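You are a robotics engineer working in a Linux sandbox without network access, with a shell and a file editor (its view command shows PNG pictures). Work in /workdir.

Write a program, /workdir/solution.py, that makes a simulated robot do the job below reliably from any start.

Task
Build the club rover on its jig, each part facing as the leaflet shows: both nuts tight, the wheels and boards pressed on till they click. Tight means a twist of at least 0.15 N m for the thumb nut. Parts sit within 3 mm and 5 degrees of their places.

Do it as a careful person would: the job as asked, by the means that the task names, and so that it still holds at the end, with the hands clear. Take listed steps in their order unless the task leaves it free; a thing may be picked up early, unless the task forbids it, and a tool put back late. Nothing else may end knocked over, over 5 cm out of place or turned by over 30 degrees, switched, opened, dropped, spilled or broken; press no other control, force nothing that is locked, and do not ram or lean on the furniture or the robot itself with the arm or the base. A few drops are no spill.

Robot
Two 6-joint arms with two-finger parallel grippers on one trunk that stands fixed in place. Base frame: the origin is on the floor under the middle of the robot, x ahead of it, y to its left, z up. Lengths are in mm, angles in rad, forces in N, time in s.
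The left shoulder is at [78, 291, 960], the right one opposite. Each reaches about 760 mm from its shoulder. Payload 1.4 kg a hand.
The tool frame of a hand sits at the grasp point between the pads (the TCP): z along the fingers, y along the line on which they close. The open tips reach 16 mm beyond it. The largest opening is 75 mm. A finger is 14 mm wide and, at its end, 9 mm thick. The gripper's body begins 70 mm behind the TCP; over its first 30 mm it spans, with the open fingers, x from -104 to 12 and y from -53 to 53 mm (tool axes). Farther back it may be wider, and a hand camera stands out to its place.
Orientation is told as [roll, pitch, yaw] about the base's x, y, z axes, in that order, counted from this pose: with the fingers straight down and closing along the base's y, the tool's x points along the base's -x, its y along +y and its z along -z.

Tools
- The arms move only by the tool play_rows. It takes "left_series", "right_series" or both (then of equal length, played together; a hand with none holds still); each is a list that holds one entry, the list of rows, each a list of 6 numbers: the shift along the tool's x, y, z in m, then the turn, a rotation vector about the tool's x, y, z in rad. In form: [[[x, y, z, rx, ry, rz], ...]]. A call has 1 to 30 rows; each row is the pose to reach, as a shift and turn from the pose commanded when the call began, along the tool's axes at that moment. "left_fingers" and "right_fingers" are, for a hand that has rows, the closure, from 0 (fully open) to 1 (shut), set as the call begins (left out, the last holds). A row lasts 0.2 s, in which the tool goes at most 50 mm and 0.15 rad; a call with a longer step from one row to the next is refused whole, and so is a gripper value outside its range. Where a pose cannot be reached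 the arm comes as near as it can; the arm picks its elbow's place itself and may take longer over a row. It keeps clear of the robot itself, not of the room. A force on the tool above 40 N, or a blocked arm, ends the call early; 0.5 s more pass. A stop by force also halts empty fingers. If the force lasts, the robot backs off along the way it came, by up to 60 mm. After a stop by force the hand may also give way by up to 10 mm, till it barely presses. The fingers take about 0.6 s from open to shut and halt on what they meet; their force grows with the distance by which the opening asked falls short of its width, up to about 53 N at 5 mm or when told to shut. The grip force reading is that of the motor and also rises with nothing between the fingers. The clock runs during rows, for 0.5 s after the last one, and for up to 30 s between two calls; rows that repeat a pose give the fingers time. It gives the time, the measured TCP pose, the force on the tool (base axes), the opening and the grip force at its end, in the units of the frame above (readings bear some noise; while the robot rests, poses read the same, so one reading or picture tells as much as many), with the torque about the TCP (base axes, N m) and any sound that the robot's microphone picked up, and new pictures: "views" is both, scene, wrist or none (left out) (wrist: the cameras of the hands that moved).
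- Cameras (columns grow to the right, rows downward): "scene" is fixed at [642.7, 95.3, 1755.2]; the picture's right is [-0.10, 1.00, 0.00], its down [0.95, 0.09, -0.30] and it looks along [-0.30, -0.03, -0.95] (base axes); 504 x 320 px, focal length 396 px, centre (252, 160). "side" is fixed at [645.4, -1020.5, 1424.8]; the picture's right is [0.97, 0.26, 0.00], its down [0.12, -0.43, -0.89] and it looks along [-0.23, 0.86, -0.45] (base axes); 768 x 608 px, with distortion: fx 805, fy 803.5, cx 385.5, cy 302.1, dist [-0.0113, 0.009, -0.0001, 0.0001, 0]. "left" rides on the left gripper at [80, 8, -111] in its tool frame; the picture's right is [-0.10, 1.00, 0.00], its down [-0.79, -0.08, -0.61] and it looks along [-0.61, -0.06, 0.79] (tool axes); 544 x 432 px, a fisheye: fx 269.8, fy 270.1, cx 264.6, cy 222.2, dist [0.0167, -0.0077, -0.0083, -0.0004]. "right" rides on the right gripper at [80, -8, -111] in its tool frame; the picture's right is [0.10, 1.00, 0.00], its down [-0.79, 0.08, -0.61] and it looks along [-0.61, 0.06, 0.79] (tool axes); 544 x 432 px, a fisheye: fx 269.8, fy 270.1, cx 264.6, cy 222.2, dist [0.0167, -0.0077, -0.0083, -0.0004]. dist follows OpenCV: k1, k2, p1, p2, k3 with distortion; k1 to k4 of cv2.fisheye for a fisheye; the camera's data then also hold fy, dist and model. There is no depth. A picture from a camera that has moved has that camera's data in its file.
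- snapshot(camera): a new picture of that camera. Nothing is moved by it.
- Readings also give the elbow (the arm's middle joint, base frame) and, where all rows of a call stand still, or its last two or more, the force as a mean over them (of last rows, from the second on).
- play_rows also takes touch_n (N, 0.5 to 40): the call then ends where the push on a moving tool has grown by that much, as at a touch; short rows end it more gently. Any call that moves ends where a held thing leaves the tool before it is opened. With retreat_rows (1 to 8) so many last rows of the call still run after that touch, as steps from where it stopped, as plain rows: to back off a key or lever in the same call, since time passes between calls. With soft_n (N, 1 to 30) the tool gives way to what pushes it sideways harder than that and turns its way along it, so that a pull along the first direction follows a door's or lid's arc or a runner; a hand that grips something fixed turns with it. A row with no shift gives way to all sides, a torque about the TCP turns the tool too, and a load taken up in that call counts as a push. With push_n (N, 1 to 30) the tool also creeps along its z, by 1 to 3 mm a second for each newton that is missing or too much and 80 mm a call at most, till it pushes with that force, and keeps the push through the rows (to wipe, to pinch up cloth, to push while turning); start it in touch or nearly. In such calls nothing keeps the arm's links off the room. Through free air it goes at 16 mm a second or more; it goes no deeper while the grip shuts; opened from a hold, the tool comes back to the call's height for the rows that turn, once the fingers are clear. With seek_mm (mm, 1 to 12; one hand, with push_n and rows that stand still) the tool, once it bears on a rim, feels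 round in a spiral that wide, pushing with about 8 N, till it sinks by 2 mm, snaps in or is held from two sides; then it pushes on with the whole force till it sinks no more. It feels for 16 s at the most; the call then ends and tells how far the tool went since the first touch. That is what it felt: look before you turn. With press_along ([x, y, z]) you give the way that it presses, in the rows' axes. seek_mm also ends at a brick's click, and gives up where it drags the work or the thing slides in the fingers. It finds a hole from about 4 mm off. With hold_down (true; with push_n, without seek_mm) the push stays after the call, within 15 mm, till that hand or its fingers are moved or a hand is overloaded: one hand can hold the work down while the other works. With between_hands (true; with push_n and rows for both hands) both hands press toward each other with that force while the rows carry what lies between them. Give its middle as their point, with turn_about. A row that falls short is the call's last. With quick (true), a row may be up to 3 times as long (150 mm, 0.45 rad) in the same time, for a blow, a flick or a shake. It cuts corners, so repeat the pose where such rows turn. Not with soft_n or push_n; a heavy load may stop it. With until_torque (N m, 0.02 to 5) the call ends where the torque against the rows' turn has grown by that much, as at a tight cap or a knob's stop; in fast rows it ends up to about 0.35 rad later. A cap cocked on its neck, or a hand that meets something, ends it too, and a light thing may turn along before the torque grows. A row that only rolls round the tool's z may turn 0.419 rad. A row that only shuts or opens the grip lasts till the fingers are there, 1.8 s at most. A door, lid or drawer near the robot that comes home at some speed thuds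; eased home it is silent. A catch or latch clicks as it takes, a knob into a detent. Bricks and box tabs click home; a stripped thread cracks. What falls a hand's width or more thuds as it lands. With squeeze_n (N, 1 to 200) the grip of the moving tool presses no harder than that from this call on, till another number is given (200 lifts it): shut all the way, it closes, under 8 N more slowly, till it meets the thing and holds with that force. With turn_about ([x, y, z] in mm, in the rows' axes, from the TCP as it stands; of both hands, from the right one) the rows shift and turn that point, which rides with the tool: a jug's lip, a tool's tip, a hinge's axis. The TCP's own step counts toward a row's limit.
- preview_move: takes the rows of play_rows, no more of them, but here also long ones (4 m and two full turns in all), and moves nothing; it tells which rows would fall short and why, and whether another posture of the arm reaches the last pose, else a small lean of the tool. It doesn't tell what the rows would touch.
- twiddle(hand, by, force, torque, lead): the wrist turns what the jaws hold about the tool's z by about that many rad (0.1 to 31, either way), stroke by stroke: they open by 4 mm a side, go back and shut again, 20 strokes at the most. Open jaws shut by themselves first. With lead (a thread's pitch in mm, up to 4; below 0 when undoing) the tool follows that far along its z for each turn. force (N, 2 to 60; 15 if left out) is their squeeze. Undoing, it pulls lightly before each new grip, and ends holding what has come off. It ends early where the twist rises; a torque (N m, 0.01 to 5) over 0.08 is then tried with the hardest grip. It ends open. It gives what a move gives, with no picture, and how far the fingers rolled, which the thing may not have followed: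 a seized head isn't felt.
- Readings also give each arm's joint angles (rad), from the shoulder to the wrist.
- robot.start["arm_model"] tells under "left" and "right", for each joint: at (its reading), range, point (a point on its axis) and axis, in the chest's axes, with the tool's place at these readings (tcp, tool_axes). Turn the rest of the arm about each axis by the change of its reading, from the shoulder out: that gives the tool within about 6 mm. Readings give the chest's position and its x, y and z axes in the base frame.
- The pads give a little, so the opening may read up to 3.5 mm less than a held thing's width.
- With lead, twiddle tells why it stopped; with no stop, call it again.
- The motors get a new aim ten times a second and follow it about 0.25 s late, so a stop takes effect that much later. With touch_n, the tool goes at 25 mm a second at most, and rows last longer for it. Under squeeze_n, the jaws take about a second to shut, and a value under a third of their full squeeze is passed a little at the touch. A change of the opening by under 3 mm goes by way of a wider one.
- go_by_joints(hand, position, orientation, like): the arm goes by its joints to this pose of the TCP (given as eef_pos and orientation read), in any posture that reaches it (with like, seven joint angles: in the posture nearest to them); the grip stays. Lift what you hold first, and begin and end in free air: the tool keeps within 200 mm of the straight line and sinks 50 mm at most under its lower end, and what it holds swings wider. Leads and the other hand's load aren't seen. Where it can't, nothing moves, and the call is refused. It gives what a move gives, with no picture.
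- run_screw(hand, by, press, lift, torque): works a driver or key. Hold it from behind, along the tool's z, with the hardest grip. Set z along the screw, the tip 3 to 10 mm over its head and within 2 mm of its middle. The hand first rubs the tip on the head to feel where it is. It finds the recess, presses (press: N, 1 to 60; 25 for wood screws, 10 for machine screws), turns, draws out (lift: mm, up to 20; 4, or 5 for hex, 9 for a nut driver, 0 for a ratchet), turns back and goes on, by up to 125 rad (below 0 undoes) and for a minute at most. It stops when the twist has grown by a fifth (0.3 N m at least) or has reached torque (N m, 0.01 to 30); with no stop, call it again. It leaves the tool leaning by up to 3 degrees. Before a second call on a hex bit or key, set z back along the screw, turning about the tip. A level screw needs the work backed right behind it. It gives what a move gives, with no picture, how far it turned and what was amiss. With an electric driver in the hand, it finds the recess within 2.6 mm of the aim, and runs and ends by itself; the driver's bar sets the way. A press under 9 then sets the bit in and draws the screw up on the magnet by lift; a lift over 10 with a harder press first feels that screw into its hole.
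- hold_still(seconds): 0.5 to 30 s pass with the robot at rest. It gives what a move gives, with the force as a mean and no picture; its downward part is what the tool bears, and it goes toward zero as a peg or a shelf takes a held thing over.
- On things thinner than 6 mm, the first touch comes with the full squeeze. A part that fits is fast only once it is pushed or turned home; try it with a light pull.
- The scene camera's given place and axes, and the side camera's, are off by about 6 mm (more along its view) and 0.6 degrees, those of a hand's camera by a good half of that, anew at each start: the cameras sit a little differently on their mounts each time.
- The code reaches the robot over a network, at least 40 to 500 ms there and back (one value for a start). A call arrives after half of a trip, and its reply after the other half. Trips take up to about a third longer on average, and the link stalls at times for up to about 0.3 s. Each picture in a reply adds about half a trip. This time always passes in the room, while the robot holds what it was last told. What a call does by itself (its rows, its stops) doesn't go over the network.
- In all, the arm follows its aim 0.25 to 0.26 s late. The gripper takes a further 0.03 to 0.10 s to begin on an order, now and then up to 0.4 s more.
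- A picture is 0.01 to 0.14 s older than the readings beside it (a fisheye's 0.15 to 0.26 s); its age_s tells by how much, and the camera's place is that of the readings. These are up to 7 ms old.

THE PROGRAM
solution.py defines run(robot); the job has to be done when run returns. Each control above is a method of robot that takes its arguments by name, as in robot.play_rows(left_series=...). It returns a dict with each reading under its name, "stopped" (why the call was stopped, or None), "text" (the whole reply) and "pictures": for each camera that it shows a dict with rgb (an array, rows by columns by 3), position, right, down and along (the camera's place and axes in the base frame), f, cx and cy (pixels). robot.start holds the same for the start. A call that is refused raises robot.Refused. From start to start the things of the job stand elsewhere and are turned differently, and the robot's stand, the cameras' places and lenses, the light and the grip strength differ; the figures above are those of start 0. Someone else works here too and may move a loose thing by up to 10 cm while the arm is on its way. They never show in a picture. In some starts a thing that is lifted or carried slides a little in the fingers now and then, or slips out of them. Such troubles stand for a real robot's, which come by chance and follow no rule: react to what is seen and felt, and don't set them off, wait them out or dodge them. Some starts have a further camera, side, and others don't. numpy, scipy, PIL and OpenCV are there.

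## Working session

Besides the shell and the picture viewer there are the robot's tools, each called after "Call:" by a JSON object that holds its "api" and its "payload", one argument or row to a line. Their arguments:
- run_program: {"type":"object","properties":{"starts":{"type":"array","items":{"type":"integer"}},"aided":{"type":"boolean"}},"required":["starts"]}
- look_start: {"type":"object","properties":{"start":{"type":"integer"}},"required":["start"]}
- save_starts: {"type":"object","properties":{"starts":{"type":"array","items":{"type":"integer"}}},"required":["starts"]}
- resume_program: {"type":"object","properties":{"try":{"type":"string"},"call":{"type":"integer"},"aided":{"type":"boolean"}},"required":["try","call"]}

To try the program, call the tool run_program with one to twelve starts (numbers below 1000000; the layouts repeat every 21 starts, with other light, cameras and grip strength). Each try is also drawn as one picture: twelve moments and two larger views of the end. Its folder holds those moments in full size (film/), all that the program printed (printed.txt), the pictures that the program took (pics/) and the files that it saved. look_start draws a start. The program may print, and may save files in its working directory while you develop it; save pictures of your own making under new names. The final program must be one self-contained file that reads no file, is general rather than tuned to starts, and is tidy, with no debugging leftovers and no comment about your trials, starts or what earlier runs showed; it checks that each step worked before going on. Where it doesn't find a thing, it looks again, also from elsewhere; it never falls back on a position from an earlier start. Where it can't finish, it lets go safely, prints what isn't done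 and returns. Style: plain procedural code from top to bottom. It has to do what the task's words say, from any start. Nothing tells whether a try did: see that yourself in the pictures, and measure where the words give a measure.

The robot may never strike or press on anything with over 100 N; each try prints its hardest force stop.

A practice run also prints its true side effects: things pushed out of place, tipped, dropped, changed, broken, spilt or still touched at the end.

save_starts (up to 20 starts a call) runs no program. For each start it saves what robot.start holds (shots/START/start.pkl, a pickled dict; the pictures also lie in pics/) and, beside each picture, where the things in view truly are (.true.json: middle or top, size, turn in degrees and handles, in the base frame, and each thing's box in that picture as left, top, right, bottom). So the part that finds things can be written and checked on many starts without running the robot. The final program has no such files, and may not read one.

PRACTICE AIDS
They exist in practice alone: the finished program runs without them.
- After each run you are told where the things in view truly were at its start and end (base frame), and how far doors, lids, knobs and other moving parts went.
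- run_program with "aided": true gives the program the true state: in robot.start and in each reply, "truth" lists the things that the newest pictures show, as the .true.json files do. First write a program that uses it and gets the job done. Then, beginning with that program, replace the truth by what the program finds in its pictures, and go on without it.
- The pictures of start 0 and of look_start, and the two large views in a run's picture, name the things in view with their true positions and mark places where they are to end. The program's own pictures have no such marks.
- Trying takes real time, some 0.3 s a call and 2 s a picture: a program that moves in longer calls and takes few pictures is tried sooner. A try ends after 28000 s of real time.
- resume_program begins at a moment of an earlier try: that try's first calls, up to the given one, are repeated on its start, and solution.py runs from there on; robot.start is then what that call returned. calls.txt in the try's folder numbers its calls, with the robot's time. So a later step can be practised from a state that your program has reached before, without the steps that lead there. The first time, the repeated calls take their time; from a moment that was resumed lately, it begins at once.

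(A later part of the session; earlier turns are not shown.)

```bash
cd /workdir/dev; python3 sm.py 046; grep -n -A40 '## wheel' /workdir/runs/046_start237/log.txt | cut -c1-420 | head -80
```

```text
== 046_start237
 c
battery left 32.0 cY t24@-179 cX t30@90 2.6 t 101 + p2.0 END0.58 [-0.5 0.5 0.8]
left motor left 18.8 cX t30@90 cX t30@90 2.4 t 153 + p2.0 END0.55 [-1.6 0.9 2.4]
right motor right 18.8 cX t0@67 cX t0@118 1.5 t 192 + p2.0 END0.43 [-1.7 0.2 1.4]
clamp left 22 cY t40@179 cY t66@46 6.0 t 242 OVER 22 cY t84@-152 cY t5@180 + p2.0 END0.62 [-1.1 0.9 2.1] c
left nut left 24.0 cY t53@137 LOOSE 2.4 7.8 t 341 !!the left thumb nut is not between the fingers; trying again c
left nut left 24.0 cX t55@128 LOOSE 0.5 9.3 t 370 >> 168 ['stopped in row 1 (left hand): the force on the tool passed its limit at 40 N (the readings are from a !!the left arm was stopped: stopped in row 1 (left hand): the force on the tool passed its limit at 40 N (the readings are from after the stop c
left nut left 24.0 cY t53@133 LOOSE 1.6 9.2 t 401 !!the left thumb nut is not between the fingers; trying again c
left nut left 26.0 cX t56@124 LOOSE 0.5 10.5 t 434 !!the left thumb nut is not between the fingers; trying again c
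left nut left 26.0 cX t60@107 LOOSE 0.2 11.1 t 470 !!the left thumb nut is not between the fingers; trying again >> 218 ['left hand out of reach, approached as far as the arm can: row 1 (row 1: the arm is stretched; short b
left nut left 26.0 cX t60@108 LOOSE 0.2 11.0 t 504 !!a pose is out of the left arm's reach; trying again c
left nut left 26.0 cX t60@113 LOOSE -0.7 12.1 t 529 >> 240 ['stopped in row 3 (left hand): the force on the tool passed its limit at 40 N (the readings are from a !!the left arm was stopped: stopped in row 3 (left hand): the force on the tool passed its limit at 40 N (the readings are from after the stop c
left nut left 26.0 cX t59@125 LOOSE -1.2 12.9 t 554 !!the left thumb nut is not where it was; trying again c
left nut left 26.0 cX t61@109 LOOSE -1.0 12.6 t 576 >> 262 ['stopped in row 6 (left hand): the force on the tool passed its limit at 40 N (the readings are from a !!the left arm was stopped: stopped in row 6 (left hand): the force on the tool passed its limit at 40 N (the readings are from after the stop c
left nut left 26.0 cX t61@109 LOOSE -0.7 12.0 t 604 >> 276 ['stopped in row 3 (left hand): the force on the tool passed its limit at 40 N (the readings are from a !!the left arm was stopped: stopped in row 3 (left hand): the force on the tool passed its limit at 40 N (the readings are from after the stop !!GAVE UP the left thumb nut could not be built in
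right nut left 22.7 cX t35@121 cX t35@90 1.9 t 626 + p2.0 END0.6 [4. 0.1 2. ]
tighten right cY t20@-157 144 t 675 ...............SS 6.1 END0.61 [-1.4 0.4 0.7]
left wheel left 16 cX t53@90 cX t50@90 7.0 t 873 - + p5.0 END0.63 [0.7 1.2 0.9]
right wheel right 56 cY t15@-172 cY t21@-136 1.4 t 949 - - - - - - - - !!the right wheel does not go in; trying again c
right wheel right 56 cY t26@-138 cY t29@-151 1.2 t 1175 - - + p3.5 END0.66 [0.5 1.1 0.8] c
controller left 52.0 cX t1@109 cY t15@180 2.5 t 1284 - - + END0.58 [1.9 0.6 1.5]
line sensor right 28.7 cX t5@114 cY t5@180 5.1 t 1360 c
line sensor left 28.7 cY t0@62 cY t0@119 0.9 t 1406 - - - - + p4.0 END0.44 [1.4 0.7 0.4]
sonar right 21.0 cY t40@173 cX t59@-140 8.3 t 1541 !!the sonar is not where it was; trying again c
sonar right 21.0 cX t0@-144 cY t0@-130 11.5 t 1571 c
sonar right 21.0 cY t15@-0 cX t38@-150 6.9 t 1622 OVER 13.4 cZ t71@73 cY t40@-180 + p13.0 + p13.0 + p10.5 END0.48 [0.6 0.1 1.6]
DONE 11110111111 t 1745.5
== 046_start246
 c
battery left 32.0 cX t5@114 cX t15@90 2.0 t 103 + p2.0 END0.61 [-0.4 0.5 1.1]
left motor left 18.8 cX t15@90 cX t15@89 1.8 t 159 slid(0.45,0.9,9.3) - + p2.0 END0.53 [-1. 1.3 5.9] c c
left motor left 18.8 cX t9@78 cX t5@90 2.7 t 226 !!the left motor is not between the fingers; trying again c c
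left motor left 18.8 cX t4@54 cX t0@13 3.1 t 261 + p2.0 END0.47 [-1.5 0.4 2.5]
right motor right 18.8 cX t40@90 cX t40@90 2.5 t 310 + p2.0 END0.52 [-1. 0.5 0.7] c c
clamp left 22 cY t30@-1 cY t30@1 3.9 t 416 - + p2.0 END0.62 [1.5 0.3 2.9] c
left nut left 22.7 cY t5@-163 cX t20@90 2.0 t 508 + p2.0 END0.56 [5.2 0.5 2.2]
tighten left cX t30@96 138 t 552 ................SS 6.1 END0.63 [-0.7 0.3 1.4] c c
right nut left 22.7 cX t35@76 LIFT 1.6 t 816 c
right nut left 22.7 cY t11@153 cY t35@30 1.7 t 866 + p2.0 END0.62 [4.6 1. 1.6]
tighten left cX t45@85 126 t 919 !!the nut is not between the fingers; trying again c
tighten left cX t45@85 126 t 1028 !!the nut is not between the fingers; trying again c
tighten left cX t40@79 114 t 1273 END0.44 [-0.7 0.1 1.7]
left wheel left 56 cY t35@-12 cY t35@1 1.5 t 1307 + p3.5 END0.67 [-0. 1.3 1.2]
right wheel right 16 cX t56@90 LIFT 3.1 t 1348 c
right wheel right 56 cY t9@119 cZ t45@90 2.7 t 1393 + p7.0 - - - - - - - !!the right wheel does not go in; trying again c
right wheel right 56 cY t6@90 cZ t45@91 2.9 t 1634 slid(0.7,4.7,1.2) + p3.5 END0.76 [0.1 0.7 2.6] c
controller right 52.0 cX t12@131 cY t5@180 6.3 t 1714 c
controller left 43.9 cX t15@91 cX t15@91 1.5 t 1763 slid(0.28,3.5,1.1) - + END0.51 [1. 0.5 1.1] c
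line sensor right 28.7 cY t0@100 cY t0@132 1.0 t 1846 + END0.6 [0.9 0.8 0.9] c
sonar right 21.0 cX t50@103 cX t55@143 6.5 t 1901 OVER 13.4 cZ t75@-25 cY t55@1 slid(0.43,2.2,13.6) slid(0.46,4.8,10.1) + p7.3 END0.43 [3.3 0.7 1.4]
sonar right 45.1 cX t31@90 cX t30@91 0.9 t 1992 p4.0 END0.52 [-0.2 0.2 1.7]
DONE 11111111111 t 2028.0
```

```bash
cd /workdir/dev; cat src/c_parts.py
```

```text
# ---------------------------------------------------------------- the parts, each in the axes that it has when built in

def battery_solids():
    solids = [box("black", 31.8, 57.6, (-10, -2))] + frame("black", (-15.9, 15.9), (-28.8, 28.8), (-2, 5.3), 1.5)
    for side in SIDES:
        solids += [rod("cell", 1, (side * 7.4, 1.5), (-side * 24.9, 14.4), (side * 12.8, 14.4)),
                   rod("copper", 1, (side * 7.4, 1.5), (side * 12.8, 14.4), (side * 24.9, 14.4))]
    return solids


def bevelled(paint, width, height, bevel, y):
    x, z = width / 2, height / 2
    ring = [(x, z - bevel), (x - bevel, z), (bevel - x, z), (-x, z - bevel)]
    ring += [(-a, -b) for a, b in ring]
    return loft(paint, *[[(a, at, b) for a, b in ring] for at in y])


def motor_solids():
    return [bevelled("yellow", 18.8, 21.8, 1, (-3.7, 32)), box("yellow", 8.6, (-15, -3.7), 21.6),
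            bevelled("steel", 15, 18.8, 3.4, (-27, -3.7)), bevelled("black", 16.3, 18.7, 1, (-31.2, -27)),
            rod("white", 0, (SHAFT_Y, 0), (9.4, 7.5), (15, 7.5), sides=12),
            rod("white", 0, (SHAFT_Y, 0), (15, 4.7), (22.8, 4.7), sides=12)]


def clamp_solids():
    return [box("red", 108, 22, 8)] + [rod("hole", 2, (side * 27.1, 0), (-4.02, 6.3), (4.02, 6.3), sides=12) for side in SIDES]


def nut_solids():
    return [rod("brass", 2, (0, 0), (-2, 22.7), (6.4, 22.7), (7, 21.5), sides=24), rod("brass", 2, (0, 0), (-7, 13), (-2, 13)),
            rod("bore", 2, (0, 0), (-7.02, 5.5), (7.02, 5.5), sides=10)]


def wheel_solids():
    return [rod("black", 0, (0, 0), (-8, 52), (-6, 56), (6, 56), (8, 52), sides=32),
            rod("orange", 0, (0, 0), (0, 41.7), (8.02, 41.7), sides=24), rod("hub", 0, (0, 0), (-8.02, 41.4), (0, 41.4), sides=24)]


def controller_solids():
    solids = [box("green", 43.9, 52, (-1.6, 0)), box("steel", 12.7, (10, 25.5), (0, 9)),
              box("black", 12.9, about(-6.1, 12.9), (0, 1.5)), box("red", about(12, 4.6), about(-18.2, 4.6), (0, 2.8))]
    for side in SIDES:
        x = side * CONTROLLER_SOCKET[0]
        solids += [box("black", about(x, 6.8), 42.5, (-8.6, -1.6)), box("gold", about(x, 0.8), 39, (-14.7, -8.6))]
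    return solids


def line_sensor_solids():
    return [box("maroon", 75.8, 28.7, (-1.6, 0)), box("black", 75.6, (-14, -2.9), (-24.6, -1.6)),
            box("black", 24.2, about(10.7, 6.5), (-8.6, -1.6)), box("gold", 19, about(10.7, 0.8), (-14.7, -8.6))
            ] + [box("trimmer", about(14 * place, 4.7), about(-7.6, 4.7), (0, 2.9)) for place in range(-2, 3)]


def sonar_solids():
    solids = [box("teal", 45.1, 1.6, 21), box("black", 13.6, (-8, 3.5), (-14.6, -10.5)), box("gold", 8.8, 0.8, (-20.8, -14.6)),
              box("black", 26, (0.8, 1.1), 7)]
    for side in SIDES:
        solids += [rod("steel", 1, (side * 13.1, 0), (-12.5, 14.6), (-11.6, 15.8), (-0.8, 15.8)),
                   rod("mesh", 1, (side * 13.1, 0), (-12.52, 12.2), (-12, 12.2))]
    return solids


# The room that a finger takes, in steps: z from and to, back edge, thickness.
FINGER_STEPS = ((5.5, 16, -7, 9), (-13, 5.5, -31, 10), (-30, -13, -52, 17), (-44, -30, -62, 22))


def body_blocks(gap):
    """The room that the fingers' bases, the gripper's body, the wrist and the camera take: x, half width and z of each block."""
    return (((-97, 8), gap / 2 + 24, (-70, -44)), ((-104, 12), max(54, gap / 2 + 24), (-100, -70)), ((-95, 5), 50, (-200, -100)),
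            ((66, 90), 17, (-136, -104)), ((92, 104), 17, (-136, -121)), ((12, 66), 12, (-130, -112)))


def pad_points(gap, outside=True):
    """Points on the bulk of both fingers, or on their inner faces alone, in the tool's frame."""
    points = []
    for start, end, back, thick in FINGER_STEPS:
        for z in np.arange(end, start, -6.2 if end > 0 else -9):
            for x in np.linspace(back, 7, int((7 - back) / (4.6 - min(z, 0) / 8)) + 1):
                points += [(x, side * (gap / 2 + y * thick), z) for side in SIDES for y in ((0, 0.5, 1) if outside else (0,))]
    return np.array(points)


def body_points(gap):
    """Points on the gripper's body, its camera and the wrist, in the tool's frame."""
    points = []
    for x, y, z in body_blocks(gap):
        counts = [int((b - a) / 22) + 2 for a, b in (x, (-y, y), z)]
        grid = np.stack(np.meshgrid(*[np.linspace(0, 1, count) for count in counts]), -1).reshape(-1, 3)
        grid = grid[((grid == 0) | (grid == 1)).any(1)]
        points.append(grid * (x[1] - x[0], 2 * y, z[1] - z[0]) + (x[0], -y, z[0]))
    return np.concatenate(points)


def distance_to_gripper(points, gap):
    """Lower bound of each point's distance from a gripper whose fingers open a little from this gap."""
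    blocks = [(x, (0, y), z) for x, y, z in body_blocks(gap + 8)]
    blocks += [((back, 7), (gap / 2, gap / 2 + thick + 4), (start, end)) for start, end, back, thick in FINGER_STEPS]
    x, y, z = points[..., 0], np.abs(points[..., 1]), points[..., 2]
    return np.min([np.max([np.abs(at - np.mean(span)) - np.ptp(span) / 2 for at, span in zip((x, y, z), block)], 0) for block in blocks], 0)


def grasps_of(shape, pinches):
    """Tool poses in a part's frame, their widths and costs. A pinch is an axis, a width, a cost and spots to hold."""
    poses, widths, costs = [], [], []
    for axis, width, cost, spots in pinches:
        skin = np.r_[pad_points(width + 4.2, False), pad_points(width + 11, False)]
        for rank, spot in enumerate(spots):
            for way in SIDES:
                start = pose_of(np.roll(np.diag([1.0, way, way]), axis - 1, 0), spot)
                for depth in (4, 8, 12):
                    tools = start @ turn(1, np.radians(np.arange(0, 360, 5))) @ shift(0, 0, -depth)
                    tools = tools[distance_to(shape, carry(tools, skin)).min(1) > 1.8]
                    tools = tools[distance_to(shape, carry(tools, body_points(width)[::3])).min(1) > 6]
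                    poses += list(tools)
                    widths += [width] * len(tools)
                    costs += [cost + 0.5 * rank / len(spots) + (depth / 12) ** 2 * 0.5] * len(tools)
    return Record(poses=np.array(poses), widths=np.array(widths), costs=np.array(costs))


def resting_poses(shape, turns):
    """The ways in which a part can lie on a level floor through the origin, each with the angle that tips it over."""
    volumes = np.array([ConvexHull(solid.corners).volume for solid in shape.solids])
    weight_at = volumes @ shape.middles / volumes.sum()
    rests = []
    for plane in np.unique(ConvexHull(shape.corners).equations.round(5), axis=0):
        axes = Rotation.align_vectors([(0, 0, -1)], [plane[:3]])[0].as_matrix()
        height = -(plane[:3] @ weight_at + plane[3])
        pose = pose_of(axes, (0, 0, height)) @ shift(-weight_at)
        corners = carry(pose, shape.corners)
        margin = -ConvexHull(corners[corners[:, 2] < 0.1, :2], qhull_options="QJ").equations[:, 2].max()
        rests.append(Record(pose=pose, tipping=np.degrees(np.arctan2(margin, height))))
    kept = []
    for rest in sorted(rests, key=lambda rest: -rest.tipping):
        if rest.tipping > 1 and all(((other.pose @ turns)[:, 2, :3] @ rest.pose[2, :3]).max() < 0.985 for other in kept):
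            kept.append(rest)
    return kept


def new_kind(name, solids, telling, pinches, turns=(EYE,), round_about=None):
    """`turns` leave the part as it is; a round part may turn freely about one axis."""
    shape = model(solids, 1.5)
    if round_about is not None:
        turns = turn(round_about, np.radians(np.arange(0, 360, 15)))
    return Record(name=name, shape=shape, turns=np.array(turns), round_about=round_about, pinches=pinches, grasps=None,
                  telling=telling.split(), looks=None,
                  rests=resting_poses(shape, np.array(turns)),
                  middle=(shape.corners.min(0) + shape.corners.max(0)) / 2, radius=np.ptp(shape.corners, axis=0).max() / 2)


SHAFT_Y = 20.3
HALF_TURNS = [turn(axis, np.pi) for axis in range(3)]
BATTERY = new_kind("battery holder", battery_solids(), "cell copper",
                   [(0, 32, 0, [(0, y, z) for y in (0, -12, -20, -26) for z in (1, 3)]), (1, 57.5, 0, [(0, 0, 1)])], (EYE, HALF_TURNS[2]))
MOTOR = new_kind("motor", motor_solids(), "yellow",
                 [(0, 18.8, 0, [(0, y, z) for y in (0, -13, -20, -25, -29) for z in (1.5, -2)]), (2, 22.2, 0, [(0, 4, 0)])])
CLAMP = new_kind("clamp", clamp_solids(), "red", [(1, 22, 0, [(x, 0, 0) for x in (0, 12, -12, 44, -44)])], [EYE] + HALF_TURNS)
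NUT = new_kind("thumb nut", nut_solids(), "brass", [(1, 22.7, 0, [(0, 0, 3), (0, 0, 5)])], round_about=2)
WHEEL = new_kind("wheel", wheel_solids(), "black orange", [(1, 56, 0, [(0, 0, 0), (3, 0, 0)]), (0, 16, 2.5, [(0, 0, 24)])], round_about=0)
CONTROLLER = new_kind("controller", controller_solids(), "green",
                      [(0, 43.9, 0, [(0, y, -1) for y in (0, -8, 8, -17, 17)]), (1, 52, 0, [(x, 0, -1) for x in (0, 8, -8, 15, -15)])])
LINE_SENSOR = new_kind("line sensor", line_sensor_solids(), "maroon",
                       [(1, 28.7, 0, [(x, 0, -2) for x in (0, 14, -14, 28, -28)]),
                        (2, 27.5, 0.5, [(x, -8.5, -10.85) for x in (7, -7, 21, -21, 34, -34)])])
SONAR = new_kind("sonar", sonar_solids(), "teal",
                 [(0, 45.1, 0, [(0, -1, 2), (0, -1, 6)]), (1, 13.4, 0, [(x, -5.8, z) for x in (15, -15) for z in (2, 5)]),
                  (2, 21, 0, [(x, -1, 0) for x in (17, -17, 20, -20)]), (2, 15.8, 0.3, [(x, y, 0) for x in (14, -14) for y in (-9, -11)])])


def new_parts():
    """The parts in the leaflet's order, each with its place, the way that it goes in and how far."""
    def part(kind, home, stroke, drop, sink=2.6, forces=(2,), way=(0, 0, -1), side=0, plug=(0, 0, 0), foot=None):
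        return Record(kind=kind, name={-1: "left ", 0: "", 1: "right "}[side] + kind.name, home=home, stroke=stroke, drop=drop,
                      sink=sink, forces=forces, way=np.array(way, float), side=side, plug=np.array(plug, float), foot=foot,
                      clicks=len(forces) > 1, pose=None, spot=None, views=[], plain=False,
                      done=False, fast=False, tries=0)
    axle, board = DECK + 11.2, SOCKET_TOP + 8.6
    parts = [part(BATTERY, shift(*BATTERY_BAY, DECK + 10), 5.5, 2, foot=(16, 29, 10))]
    parts += [part(MOTOR, shift(side * MOTOR_BAY[0], MOTOR_BAY[1], axle) @ turn(1, np.pi * (side < 0)), 5.5, 2, side=side,
                   foot=(9.4, 32.3, 11.2)) for side in SIDES]
    parts += [part(CLAMP, shift(0, STUD[1], DECK + 26.4), 18, 7)]
    parts += [part(NUT, shift(side * STUD[0], STUD[1], DECK + 37.4), 10, 4, side=side) for side in SIDES]
    parts += [part(WHEEL, shift(side * 70.0, MOTOR_BAY[1] + SHAFT_Y, axle) @ turn(2, np.pi * (side < 0)), 7, 0, 4, (2, 3.5, 5, 7),
                   (-side, 0, 0), side)
              for side in SIDES]
    parts += [part(CONTROLLER, shift(0, CONTROLLER_SOCKET[1], board), 6, 2, forces=(2, 4, 7, 10), plug=(0, 0, -14)),
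              part(LINE_SENSOR, shift(0, LINE_SOCKET[1] - 10.7, board), 6, 2, forces=(2, 4, 7, 10), plug=(0, 10.7, -14)),
              part(SONAR, shift(*SONAR_SOCKET, SOCKET_TOP + 14.6), 6, 0, -1.5, (4, 7.5, 10.5, 13), plug=(0, 0, -20.8))]
    return parts
```

```bash
cd /workdir/dev; grep -A40 '## right wheel' /workdir/runs/046_start237/log.txt | cut -c1-420 | head -42; cat tr.py; cat t14.py
```

```text
## right wheel right 56 cY t15@-172 cY t21@-136 1.4 t 949.6
 refit 0.69 [0.94 0.69 1.92] True [-0.   0.1  0.4 -0.1  0.4  0.1] close [ 0.6  0.6 -1.9] gap 54.4 56
 grip 0.64 205 [-2.  -0.1  0.5 -0.3  1.  -0.2]
 watch 310 0.1 [ 0.4  0.7 -0.5] grip 0.62 341 [ 1.9 -0.1 -1.7 -0.1 -0.8 -0.1]
  hover [11.9  1.   4.4 -0.2 -0.5 -0.4]  [5.7 0.1 3.8]  [5.6 0.1 3.7]  [ 5.3 -0.4  3.6]  [ 5.4 -0.2  3.4]  [5.8 0.2 3.7]  False
 grip 0.58 300 [-1.   0.1  0.3  0.1  0.4 -0.4]
  hover [ 6.3 -0.2  3.7  0.1  0.7  0.1]  [5.1 0.2 4.2]  [5.4 0.  3.5]  [ 5.4 -0.3  3.5]  [ 5.4 -0.1  3.2]  [5.6 0.3 3.4]  False
 grip 0.58 301 [-0.2  0.   0.2  0.1  0.3  0.1]
  hover [ 6.9 -0.6  3.7 -0.3  0.7  0.2]  [ 5.5 -0.6  4. ]  [ 5.8 -0.7  3.5]  [ 5.7 -0.8  3.4]  [ 5.8 -0.5  3.2]  [ 5.9 -0.3  3.2]  False
 grip 0.58 307 [-0.   0.  -0.1 -0.   0.3  0.1]
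  hover [ 7.3 -0.4  3.7 -0.   0.7  0. ]  [ 6.  -0.9  3.3]  [ 6.  -0.9  3.5]  [ 6.  -0.9  3.3]  [ 6.2 -1.   2.8]  [6.3 0.4 3.4]  False
 grip 0.6 309 [-0.1  0.   0.  -0.2  0.1 -0.1]
  hover [ 7.4  0.1  4.1 -0.4  0.6  0.1]  [ 5.3 -1.8  4.1]  [ 5.6 -1.6  3.9]  [ 5.6 -1.6  3.4]  [ 5.6 -1.4  3.3]  [ 5.7 -0.9  3.7]  False
 grip 0.59 307 [ 0.1  0.  -0.   0.   0.3 -0.1]
  hover [ 7.1 -0.6  4.1 -0.2  0.8  0. ]  [ 5.9 -1.4  3.8]  [ 6.3 -0.4  3.9]  [ 5.5 -2.3  3.6]  [ 6.3 -0.5  3.5]  [ 6.3 -0.2  3.6]  False
 grip 0.61 312 [-0.  -0.  -0.   0.1  0.1  0.2]
  hover [ 7.5 -1.4  3.8 -0.   0.9  0. ]  [ 5.3 -2.8  3.8]  [ 6.3 -0.7  3.7]  [ 5.6 -1.8  3.4]  [ 5.9 -0.6  3.3]  [ 5.9 -0.2  3.3]  False
 grip 0.59 320 [ 0.  -0.  -0.3 -0.   0.7  0.3]
  hover [ 7.7 -0.4  3.4 -0.5  0.5  0.2]  [6.4 0.2 3.5]  [ 7.1 -0.4  2.8]  [ 7.2 -2.   2.4]  [6.2 0.2 3.2]  [6.2 0.2 3.3]  False
the right wheel does not go in; trying again
 grip 0.71 212 [-1.2  0.1  1.3 -0.2 -0.6  0.1]
 closely right wheel [130. -90. 778.] [0.76 1.92 1.77]
## right wheel right 56 cY t26@-138 cY t29@-151 1.2 t 1175.8
 refit 0.73 [1.   0.75 1.99] True [-0.2  0.2 -0.   0.   0.  -0.1] close [ 0.3  0.3 -0. ] gap 52.8 56
 grip 0.58 184 [-1.1 -0.1  0.5 -0.4  1.   0.1]
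 watch 310 0.7 [ 0.4  0.7 -0.5] grip 0.6 342 [ 1.2 -0.1 -1.3 -0.8 -0.7  0.1]
  hover [10.2 -0.1 -0.9 -0.1 -0.2 -0. ]  [5.6 0.7 2.7]  [5.7 0.6 1.1]  [ 5.6 -0.1  1.3]  [5.7 0.6 0.8]  [6.4 2.2 4.7]  False
 grip 0.6 347 [-0.7  0.2  0.7 -0.4  0.6  0.4]
  hover [7.7 1.5 4.  0.4 0.2 0.3]  [ 5.1 -0.   1.7]  [ 5.2 -0.   1.2]  [ 5.1 -0.7  0.9]  [ 6.4  1.6 -0.3]  [ 4.8 -0.4  1.9]  False
 grip 0.62 345 [-0.1  0.   0.2 -0.2 -0.   0.1]
  hover [ 9.1  0.2  2.6 -0.1  0.2 -0.1]  [5.1 0.  3.6]  [5.3 0.  2.4]  [ 5.3 -0.5  1.3]  [ 5.1  0.2 -0.7]  [5.2 0.2 1.7]  True
  push 2.0 [-1.7 -1.  -0.1] >> 595 ['heard: snap']   push 3.5 [-2.5 -0.1  0.3] snap
 END 0.66 [0.5 1.1 0.8] chassis [-0.3 -0.2  0.3] ['snap']
CKPT 8 601 t 1269.2
 closely controller [ 177. -163.  757.] [0.5  2.07 3.28]
## controller left 52.0 cX t1@109 cY t15@180 2.5 t 1284.9
 refit 0.54 [1.   0.64 2.28] True [ 0.4  0.1 -0.1  0.2 -0.3  0.1] close [-0.6 -0.5  0.6] gap 50.7 52.0
 grip 0.59 189 [-1.5  0.1  0.5 -0.7  0.7 -0.6]
 grip 0.58 192 [ 0.1  0.  -0.1 -0.4  0.2 -0.3]
  hover [0.3 0.7 8.3 0.2 0.1 0.1]  [-0.  -0.3  4.4]  [-0.4 -0.2  4. ]  [-1.   0.9  3.8]  [-0.3 -0.3  4.5]  [-0.1  0.7  3.5]  False
 grip 0.58 190 [-0.1 -0.   0.1 -0.   0.3 -0. ]
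  hover [-0.9  1.5  9.3  0.4  0.3 -0.1]  [1.6 0.2 4.9]  [-0.7 -0.4  4.5]  [-0.5 -0.   4.2]  [ 0.3 -1.1  4.2]  [-0.1  1.1  4.3]  False
from ex import *
T=pickle.load(open(f'/workdir/runs/{sys.argv[1]}/trace.pkl','rb')); a,b=int(sys.argv[2]),int(sys.argv[3]); ref=None
for e in T:
    if a<=e.n<=b:
        if ref is None or ref.hand!=e.hand or apart(ref.actual,e.actual)[0]>90: ref=e; print('ref',e.hand,e.actual[:3,3].round(1),show(e.actual))
        print(e.n,f'{e.t:.0f}',e.who[:34].ljust(34),'at',rel(e.actual,ref.actual),'free',(e.free-e.actual)[:3,3].round(1),'cmd',(e.cmd-e.actual)[:3,3].round(1),'g',e.gap,'F',e.w[:3].round(0))
from ex import *
run=sys.argv[1]; a,b=int(sys.argv[2]),int(sys.argv[3]); k=int(sys.argv[4]); r=float(sys.argv[5]); P=new_parts(); ims=[]
at=eval(sys.argv[6]) if len(sys.argv)>6 else None
for v in pickle.load(open(f'/workdir/runs/{run}/views.pkl','rb')):
    if a<=v.call<=b:
        fat(v); T=v.parts[k][1]
        c=at if at is not None else carry(T,P[k].kind.middle)
        sc=[(P[k].kind.shape,T)] if T is not None else []
        ims.append(lab(crop(v,c,r,380,sc+[(CHASSIS,v.chassis)]),f'{v.call} {v.hand} {v.score:.2f}'))
sheet(ims[:12],4 if len(ims)>6 else 3,'a')
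```

```bash
cd /workdir/dev; export OMP_NUM_THREADS=1 OPENBLAS_NUM_THREADS=1; grep CKPT /workdir/runs/046_start237/log.txt; python3 tr.py 046_start237 455 500; cat src/e_calib.py | sed -n 1,200p
```

```text
CKPT 0 30 t 64.4
CKPT E 30 t 64.4
CKPT 1 59 t 153.2
CKPT 2 82 t 192.7
CKPT 3 104 t 242.6
CKPT 4 142 t 332.2
CKPT 5 281 t 626.3
CKPT 6 370 t 873.9
CKPT 7 415 t 949.6
CKPT 8 601 t 1269.2
CKPT 9 645 t 1360.1
CKPT 10 738 t 1541.7
CKPT 11 826 t 1739.5
ref right [ 80.4  67.5 793.7] cY t22@-139
456 1025 creep<hover<feel_in                at [0. 0. 0. 0. 0. 0.] free [ 2.9  0.  -2.9] cmd [  9.   -3.6 -24. ] g 54.4 F [ 7. -3.  8.]
457 1027 creep<hover<feel_in                at [-0.2  0.2  0.1 -0.1  0.  -0.1] free [ 3.1 -0.2 -3. ] cmd [ 10.6  -3.8 -25.3] g 54.4 F [-1. -0.  9.]
458 1028 creep<hover<feel_in                at [-0.2  0.4  0.1  0.1 -0.  -0.1] free [ 3.1 -0.3 -3. ] cmd [ 12.   -4.1 -26.6] g 54.4 F [-2.  2.  9.]
459 1030 creep<hover<feel_in                at [-0.2  0.3 -0.1 -0.1 -0.2  0.2] free [ 3.  -0.3 -2.9] cmd [ 13.5  -4.2 -27.7] g 54.4 F [ 2. -0.  8.]
460 1032 press<feel_in<put_in               at [-1.6  0.3  0.2 -0.4 -0.9  0.2] free [-12.1   1.4  -0.2] cmd [ -0.5  -2.5 -27.2] g 54.4 F [-3.  2. 10.]
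461 1034 press<feel_in<put_in               at [-1.4  0.3 -0.3 -0.3 -0.9  0. ] free [-10.3   2.3  -3.1] cmd [  1.5  -1.7 -29.9] g 54.4 F [ 2.  2. 11.]
462 1035 press<feel_in<put_in               at [-1.5  0.2 -0.3 -0.3 -0.9  0. ] free [-10.2   0.9  -4.7] cmd [  1.7  -3.2 -31.5] g 54.4 F [ 1.  1. 12.]
463 1037 press<feel_in<put_in               at [-1.3  0.5 -0.6 -0.3 -0.9  0. ] free [-10.2   2.8  -6.9] cmd [  1.8  -1.3 -33.8] g 54.4 F [ 3.  0. 12.]
464 1039 press<feel_in<put_in               at [-1.3  0.7 -0.6 -0.4 -1.   0. ] free [-10.4   5.2  -3.9] cmd [  1.5   1.1 -30.8] g 54.4 F [10. -6. 11.]
465 1040 press<feel_in<put_in               at [-1.6  0.  -0.3 -0.2 -0.7 -0.2] free [-10.1  -1.1  -6. ] cmd [  1.9  -5.1 -32.8] g 54.4 F [ 1.  3. 12.]
466 1042 creep<put_in<move_part             at [0.7 1.3 0.1 0.4 0.2 0. ] free [ 6.2 -0.4 -3.8] cmd [ 18.1  -4.6 -29.7] g 54.4 F [-2.  2. 10.]
469 1046 creep<hover<feel_in                at [ 0.2  1.7  0.6  0.   0.3 -0.1] free [ 2.6 -0.6 -5.7] cmd [ 17.5  -5.  -33.3] g 54.4 F [-7.  5. 11.]
470 1048 creep<hover<feel_in                at [-0.   0.6  0.1  0.1  0.   0.1] free [ 2.9  0.5 -5.2] cmd [ 19.1  -4.2 -35.2] g 54.4 F [ 1. -0. 12.]
471 1049 creep<hover<feel_in                at [-0.1  0.5 -0.2  0.2  0.   0. ] free [ 3.   0.6 -4.9] cmd [ 20.7  -4.  -37.1] g 54.4 F [-2.  1. 12.]
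472 1050 creep<hover<feel_in                at [ 0.2  0.6 -0.3  0.2  0.   0. ] free [ 2.7  0.5 -4.8] cmd [ 21.9  -4.  -39.1] g 54.4 F [ 2. -1. 13.]
473 1052 press<feel_in<put_in               at [-1.2  0.2 -0.6 -0.5 -0.9  0.2] free [-12.4   2.7  -1.6] cmd [  7.8  -1.3 -39.3] g 54.4 F [ 5. -2. 14.]
474 1054 press<feel_in<put_in               at [-1.1  0.1 -0.4 -0.3 -0.7  0.2] free [-10.5   2.8  -3. ] cmd [  9.9  -1.3 -40.6] g 54.4 F [-1.  2. 14.]
475 1056 press<feel_in<put_in               at [-1.1  0.1 -0.7 -0.2 -0.5  0.2] free [-10.5   1.4  -4.6] cmd [ 10.   -2.7 -42.1] g 54.4 F [-0.  2. 15.]
476 1058 press<feel_in<put_in               at [-0.9  0.1 -1.1 -0.4 -0.7  0.2] free [-10.6   3.5  -6.5] cmd [ 10.1  -0.7 -44. ] g 54.4 F [ 9. -5. 15.]
477 1059 press<feel_in<put_in               at [-0.8  1.5 -0.5 -0.5 -1.1  0. ] free [-10.8   5.4  -3.4] cmd [  9.5   1.2 -41. ] g 54.4 F [ 8. -3. 11.]
478 1061 press<feel_in<put_in               at [-1.5 -0.1 -0.6 -0.4 -0.6  0.1] free [-10.1  -1.4  -5.7] cmd [ 10.6  -5.5 -43.1] g 54.4 F [ 1.  2. 15.]
479 1062 creep<put_in<move_part             at [ 1.3  1.4 -0.6  0.5  0.6  0.1] free [ 5.6 -0.4 -3.4] cmd [ 26.1  -4.8 -39.4] g 54.4 F [ 7. -4. 13.]
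482 1067 creep<hover<feel_in                at [0.  0.7 0.3 0.  0.2 0.2] free [ 2.9  1.6 -3.3] cmd [ 26.   -3.  -40.9] g 54.4 F [ 2. -2. 13.]
483 1068 creep<hover<feel_in                at [0.2 1.  0.2 0.  0.2 0.1] free [ 2.7  1.2 -3.2] cmd [ 27.2  -2.8 -42.1] g 54.4 F [-1.  0. 15.]
484 1070 creep<hover<feel_in                at [ 0.4  1.1  0.2  0.1  0.3 -0.1] free [ 2.6  1.1 -3.1] cmd [ 28.4  -2.4 -43.4] g 54.4 F [-3.  1. 14.]
485 1071 creep<hover<feel_in                at [ 0.4  1.5  0.   0.   0.1 -0.1] free [ 2.5  0.7 -3. ] cmd [ 29.7  -2.4 -44.4] g 54.4 F [-3.  0. 16.]
486 1073 press<feel_in<put_in               at [-1.8 -0.3  0.1 -0.3 -0.8 -0.2] free [-11.7   4.2  -0. ] cmd [ 16.3   1.9 -44.4] g 54.4 F [ 1.  1. 16.]
487 1075 press<feel_in<put_in               at [-1.5 -0.2 -0.1 -0.3 -0.8 -0.2] free [-10.    3.7  -3.4] cmd [ 18.4   1.2 -47.5] g 54.4 F [ 1. -0. 16.]
488 1076 press<feel_in<put_in               at [-1.5 -0.2 -0.6 -0.3 -0.8 -0.2] free [-9.9  3.2 -5.1] cmd [ 18.6   0.6 -49.2] g 54.4 F [ 3. -1. 17.]
489 1078 press<feel_in<put_in               at [-1.4  0.  -0.7 -0.3 -0.8 -0.3] free [-10.    4.6  -6.8] cmd [ 18.7   1.8 -50.9] g 54.4 F [ 3. -1. 17.]
490 1080 press<feel_in<put_in               at [-1.4  0.5 -0.4 -0.5 -1.1 -0.4] free [-10.1   6.6  -3.7] cmd [ 18.3   3.9 -48. ] g 54.4 F [ 9. -4. 16.]
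491 1082 press<feel_in<put_in               at [-1.7 -0.7 -0.4 -0.3 -0.8 -0.3] free [-9.7  1.1 -6.4] cmd [ 19.   -1.4 -50.4] g 54.4 F [-0.  0. 17.]
492 1083 creep<put_in<move_part             at [ 0.9  1.   0.   0.5  0.6 -0.5] free [ 6.1  0.4 -4.1] cmd [ 34.7  -2.6 -46.3] g 54.4 F [-4.  0. 16.]
495 1087 creep<hover<feel_in                at [ 0.3  0.5  0.1  0.1  0.3 -0.4] free [ 2.8  0.9 -4.2] cmd [ 34.3  -2.  -48.4] g 54.4 F [-0. -1. 17.]
496 1089 creep<hover<feel_in                at [ 0.4  0.5  0.   0.3  0.4 -0.4] free [ 2.7  0.8 -4.2] cmd [ 35.7  -1.8 -50. ] g 54.4 F [-1. -1. 16.]
497 1090 creep<hover<feel_in                at [ 0.2  0.7 -0.1  0.2  0.4 -0.4] free [ 2.9  0.7 -4. ] cmd [ 37.2  -1.7 -51.5] g 54.4 F [ 0. -1. 17.]
498 1092 creep<hover<feel_in                at [ 0.2  0.8 -0.1  0.2  0.5 -0.4] free [ 2.9  0.6 -4. ] cmd [ 38.7  -1.7 -53.1] g 54.4 F [-2. -1. 17.]
499 1094 press<feel_in<put_in               at [-1.   0.  -0.4 -0.3 -0.4 -0.5] free [-12.3   3.   -0.7] cmd [ 24.6   1.7 -53.6] g 54.4 F [ 4. -4. 18.]
500 1096 press<feel_in<put_in               at [-0.6  1.  -0.3 -0.3 -0.4 -0.6] free [-10.7   2.4  -3.3] cmd [ 26.4   0.8 -55.9] g 54.4 F [-1.  0. 20.]


# ---------------------------------------------------------------- where the hands truly are
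#
# The readings miss the true pose by degrees. For each arm a Kalman filter learns the errors from the poses at which
# its camera sees the bench: stand (6), joint zeros (6), sag (3), camera mount (6) and a local remainder (6).

STAND, ZEROS, SAG, MOUNT, LOCAL = slice(0, 6), slice(6, 12), slice(12, 15), slice(15, 21), slice(21, 27)
LOCAL_DOUBT = np.array([0.8] * 3 + [0.0025] * 3)
FIRST_DOUBT = np.r_[12, 12, 4, 0.01, 0.015, 0.02, [0.035] * 6, [0.015] * 3, [2.5] * 3, [0.006] * 3, LOCAL_DOUBT]
SURPRISE_DOUBT = np.r_[np.zeros(LOCAL.start), [3] * 3, [0.015] * 3]
SIGHT_DOUBT = np.array([0.15] * 3 + [0.0006] * 3)


def stand_pose(job, arm, errors):
    foot = shift(ARM_FOOT[arm.hand])
    return inverse(job.jig) @ foot @ from_step(errors[STAND]) @ inverse(foot)


def joint_errors(q, errors):
    upper, fore = np.sin(q[..., 1]), np.sin(q[..., 1] + q[..., 2] - 0.24)
    hand = np.sin(q[..., 1:4].sum(-1))
    sag = np.zeros(q.shape)
    sag[..., 1:4] = np.stack([0.6 * upper + 0.4 * fore, fore + 0.5 * hand, hand], -1) * errors[SAG]
    return errors[ZEROS] + sag


def true_tool(job, arm, q, errors=None):
    """Where the tool is when the joints read q."""
    errors = arm.errors if errors is None else errors
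    return stand_pose(job, arm, errors) @ tool_pose(arm.hand, q + joint_errors(q, errors)) @ from_step(errors[LOCAL])


def solve(job, arm, tools):
    """The joint readings at which the tool truly is at these poses, and the room left to the limits."""
    wanted = inverse(stand_pose(job, arm, arm.errors)) @ tools @ inverse(from_step(arm.errors[LOCAL]))
    true_q, room = joint_angles(arm.hand, wanted)
    q = true_q - joint_errors(true_q - joint_errors(true_q, arm.errors), arm.errors)
    return q, np.minimum(room, joint_angles(arm.hand, tool_pose(arm.hand, q))[1] - (q[..., 2] < 0.3))


def mount_pose(arm, errors=None):
    return arm.mount @ from_step((arm.errors if errors is None else errors)[MOUNT])


def expected_camera(job, arm):
    """The camera's pose by the filter, and how each error would move it."""
    def camera(errors):
        return true_tool(job, arm, arm.q, errors) @ mount_pose(arm, errors)
    sizes = FIRST_DOUBT / 100
    pose = camera(arm.errors)
    return pose, (to_step(inverse(pose) @ np.array([camera(arm.errors + step) for step in np.diag(sizes)])) / sizes[:, None]).T


def learn(arm, slopes, surprise, noise):
    gain = arm.doubt @ slopes.T @ np.linalg.inv(slopes @ arm.doubt @ slopes.T + noise)
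    arm.errors = arm.errors + gain @ surprise
    arm.doubt = arm.doubt - gain @ slopes @ arm.doubt


def forget_locally(arm):
    """The local remainder fades as the arm moves on."""
    keep = np.ones(len(FIRST_DOUBT))
    keep[LOCAL] = 0.9 * np.exp(-norm(arm.q - arm.q_seen) / 0.4)
    arm.errors, arm.q_seen = arm.errors * keep, arm.q
    arm.doubt = arm.doubt * np.outer(keep, keep) + np.diag((1.00002 - keep ** 2) * FIRST_DOUBT ** 2)


def painted_points(view, scene, pitch):
    """Points of the first model of a scene as a grid of pixels sees them, with their paints and pixels."""
    pixels = pixel_grid(view, pitch)
    ways = rays(view, pixels)
    depth, paint, thing, _ = cast(scene + view.near, view.pose, ways)
    seen = thing == 0
    return carry(view.pose, ways[seen] * depth[seen, None]), paint[seen], pixels[seen]


def colour_match(view, points, paint, poses):
    """How well painted points match the picture at each pose of a stack."""
    pixels = project(view, carry(inverse(view.pose) @ poses, points))
    return np.where(in_picture(view, pixels), likeness(tone(sample(view.image, pixels)), paint), 0.4).mean(-1)


def balance_colours(view, scene):
    """Evens out the camera's exposure and cast by the green mat, or by whatever else is known."""
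    _, paint, pixels = painted_points(view, scene, 9)
    seen = view.rgb[pixels[:, 1], pixels[:, 0]] + 1.0
    ratio = COLOURS[paint] / seen
    on_mat = (paint == PAINT_INDEX["mat"]) & (seen[:, 1] > 1.1 * seen[:, 0]) & (seen[:, 1] > seen[:, 2])
    if on_mat.sum() > 30:
        set_gain(view, np.median(ratio[on_mat], 0))
    elif len(ratio) > 30:
        set_gain(view, view.gain * np.median(ratio[:, 1]) / view.gain[1])


def find_jig(picture):
    """The jig's pose in the base frame from the fixed camera overhead, and how well it matches."""
    view = new_view(picture, camera_pose(picture))
    set_gain(view, 125 / view.rgb.mean((0, 1)) ** 0.5 / view.rgb.mean() ** 0.5)
    floor = np.mgrid[-420:421:28, -200:201:20].reshape(2, -1).T
    floor = np.r_[floor, np.mgrid[-50:51:12, -80:81:14].reshape(2, -1).T, np.mgrid[225:300:14, -70:91:20].reshape(2, -1).T]
    ways = np.c_[floor, np.full(len(floor), -5000)]
    depth, paint, _, _ = cast([(SETTING, EYE)], shift(0, 0, MAT + 5000), unit(ways))
    points = unit(ways) * depth[:, None] + (0, 0, MAT + 5000)
    best, spans = np.array([480.0, 30, -np.pi / 2]), np.array([160, 260, 1.3])
    for counts in ((9, 14, 19), (7, 7, 7), (7, 7, 7)):
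        tried = best + np.stack(np.meshgrid(*[np.linspace(-1, 1, n) for n in counts]), -1).reshape(-1, 3) * spans
        poses = turn(2, tried[:, 2])
        poses[:, :2, 3] = tried[:, :2]
        chosen = colour_match(view, points, paint, poses).argmax()
        best, spans, jig = tried[chosen], 2.4 * spans / np.array(counts), poses[chosen]
        balance_colours(view, [(SETTING, jig)])
    found = fit_edges(SETTING, jig, [view], [], (15, 15, 0.01, 1e-5, 1e-5, 0.05), (6, 3, 2))
    return found.pose, found.score


def aim_roughly(view, setting, doubt):
    """Turns a view's camera to where the bench's colours match best."""
    for span in (3 * doubt, 0.8 * doubt):
        points, paint, _ = painted_points(view, [(setting, EYE)], 14)
        if len(points) < 30:
            return
        turns = np.tile(EYE, (7 ** 3, 1, 1))
        turns[:, :3, :3] = Rotation.from_rotvec(np.mgrid[-1:1:7j, -1:1:7j, -1:1:7j].reshape(3, -1).T * span).as_matrix()
        match = colour_match(view, points, paint, view.pose @ inverse(turns) @ inverse(view.pose))
        place_view(view, view.pose @ turns[match.argmax()])
        balance_colours(view, [(setting, EYE)])


def place_view(view, pose):
    """Moves a view's camera, and with it the gripper in front of it."""
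    view.near = [(shape, pose @ inverse(view.pose) @ at) for shape, at in view.near]
    view.pose = pose


def known_parts(job, but=None):
    return [(part.kind.shape, part.pose) for part in job.parts if part.pose is not None and part is not but]


def sight_bench(job, view, expected, doubt):
    """Fits the bench to a picture whose camera is expected at a pose. `step` leads from there to where it truly is."""
    place_view(view, expected)
    angle = np.sqrt(np.diag(doubt)[3:].max() + np.diag(doubt)[:3].max() / 250 ** 2)
    if angle > 0.015:
        aim_roughly(view, job.setting, min(angle, 0.05))
    reaches = (10, 5, 2) if angle > 0.008 else (5, 2)
    found = fit_edges(job.setting, EYE, [view], known_parts(job), 4 * doubt, reaches, expected, view.pose @ inverse(expected))
    found.step = to_step(inverse(expected) @ inverse(found.pose) @ view.pose)
    found.news = found.information - np.linalg.inv(4 * doubt) + np.diag([1e-4] * 3 + [1.0] * 3)
    return found


def hand_view(job, arm, picture):
    """Places a hand camera's picture by the bench in it, and lets the arm's filter learn from that."""
    forget_locally(arm)
    expected, slopes = expected_camera(job, arm)
    view = new_view(picture, expected)
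    view.hand, view.near = arm.hand, [(gripper(arm.gap), expected @ inverse(mount_pose(arm)))]
    set_gain(view, arm.gain)
    balance_colours(view, [(job.setting, EYE)] + known_parts(job))
    found = sight_bench(job, view, expected, slopes @ arm.doubt @ slopes.T)
    if found.score < 0.32:
        wider = arm.doubt + np.diag(SURPRISE_DOUBT ** 2)
        anew = sight_bench(job, view, expected, slopes @ wider @ slopes.T)
        print(" [anew", round(found.score, 2), round(anew.score, 2), anew.count, anew.step.round(2), end="]")  #dbg
        if anew.score > max(0.34, 1.3 * found.score) and anew.score * anew.count > 30:
            found, arm.doubt = anew, wider
    view.score = found.score  #dbg
    view.sure = found.score > 0.25 and found.score * found.count > 30
    if view.sure:
        learn(arm, slopes, np.linalg.solve(found.news, found.information @ found.step), 12 * np.linalg.inv(found.news) + np.diag(SIGHT_DOUBT ** 2))
        arm.gain = view.gain
    place_view(view, true_tool(job, arm, arm.q) @ mount_pose(arm))
    return view


def calibrate_mount(arm, views):
    """Learns how the camera sits on the gripper from the open fingers in its pictures."""
    palm = model([box("grey", (-104, 7), 130, (-111, -38.4))])
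    seen = [Record(**{**vars(view), "pose": mount_pose(arm), "near": [(palm, EYE)]}) for view in views]
    found = fit_edges(model(finger_solids(arm.gap), 1.5), EYE, seen, [], np.diag(FIRST_DOUBT[MOUNT] ** 2), (12, 6, 3, 2), seen[0].pose)
    if found.score > 0.3:
        step = to_step(inverse(seen[0].pose) @ inverse(found.pose) @ seen[0].pose)
        noise = np.linalg.inv(found.information) * len(views) + np.diag(SIGHT_DOUBT ** 2)
        learn(arm, np.eye(len(FIRST_DOUBT))[MOUNT], step, noise)
    return found.score > 0.3


def new_arm(reply, hand):
    read = read_pose(reply, hand)
    q = joint_angles(hand, read)[0]
    return Record(hand=hand, aim=read, lost=True, q=q, q_seen=q, gap=reply[hand + "_finger_gap"], held=None, grip=None, width=0,
                  lead=np.zeros(6), errors=np.zeros(len(FIRST_DOUBT)), doubt=np.diag(FIRST_DOUBT ** 2), gain=np.ones(3),
                  mount=inverse(read) @ camera_pose(reply["pictures"][hand]))
```

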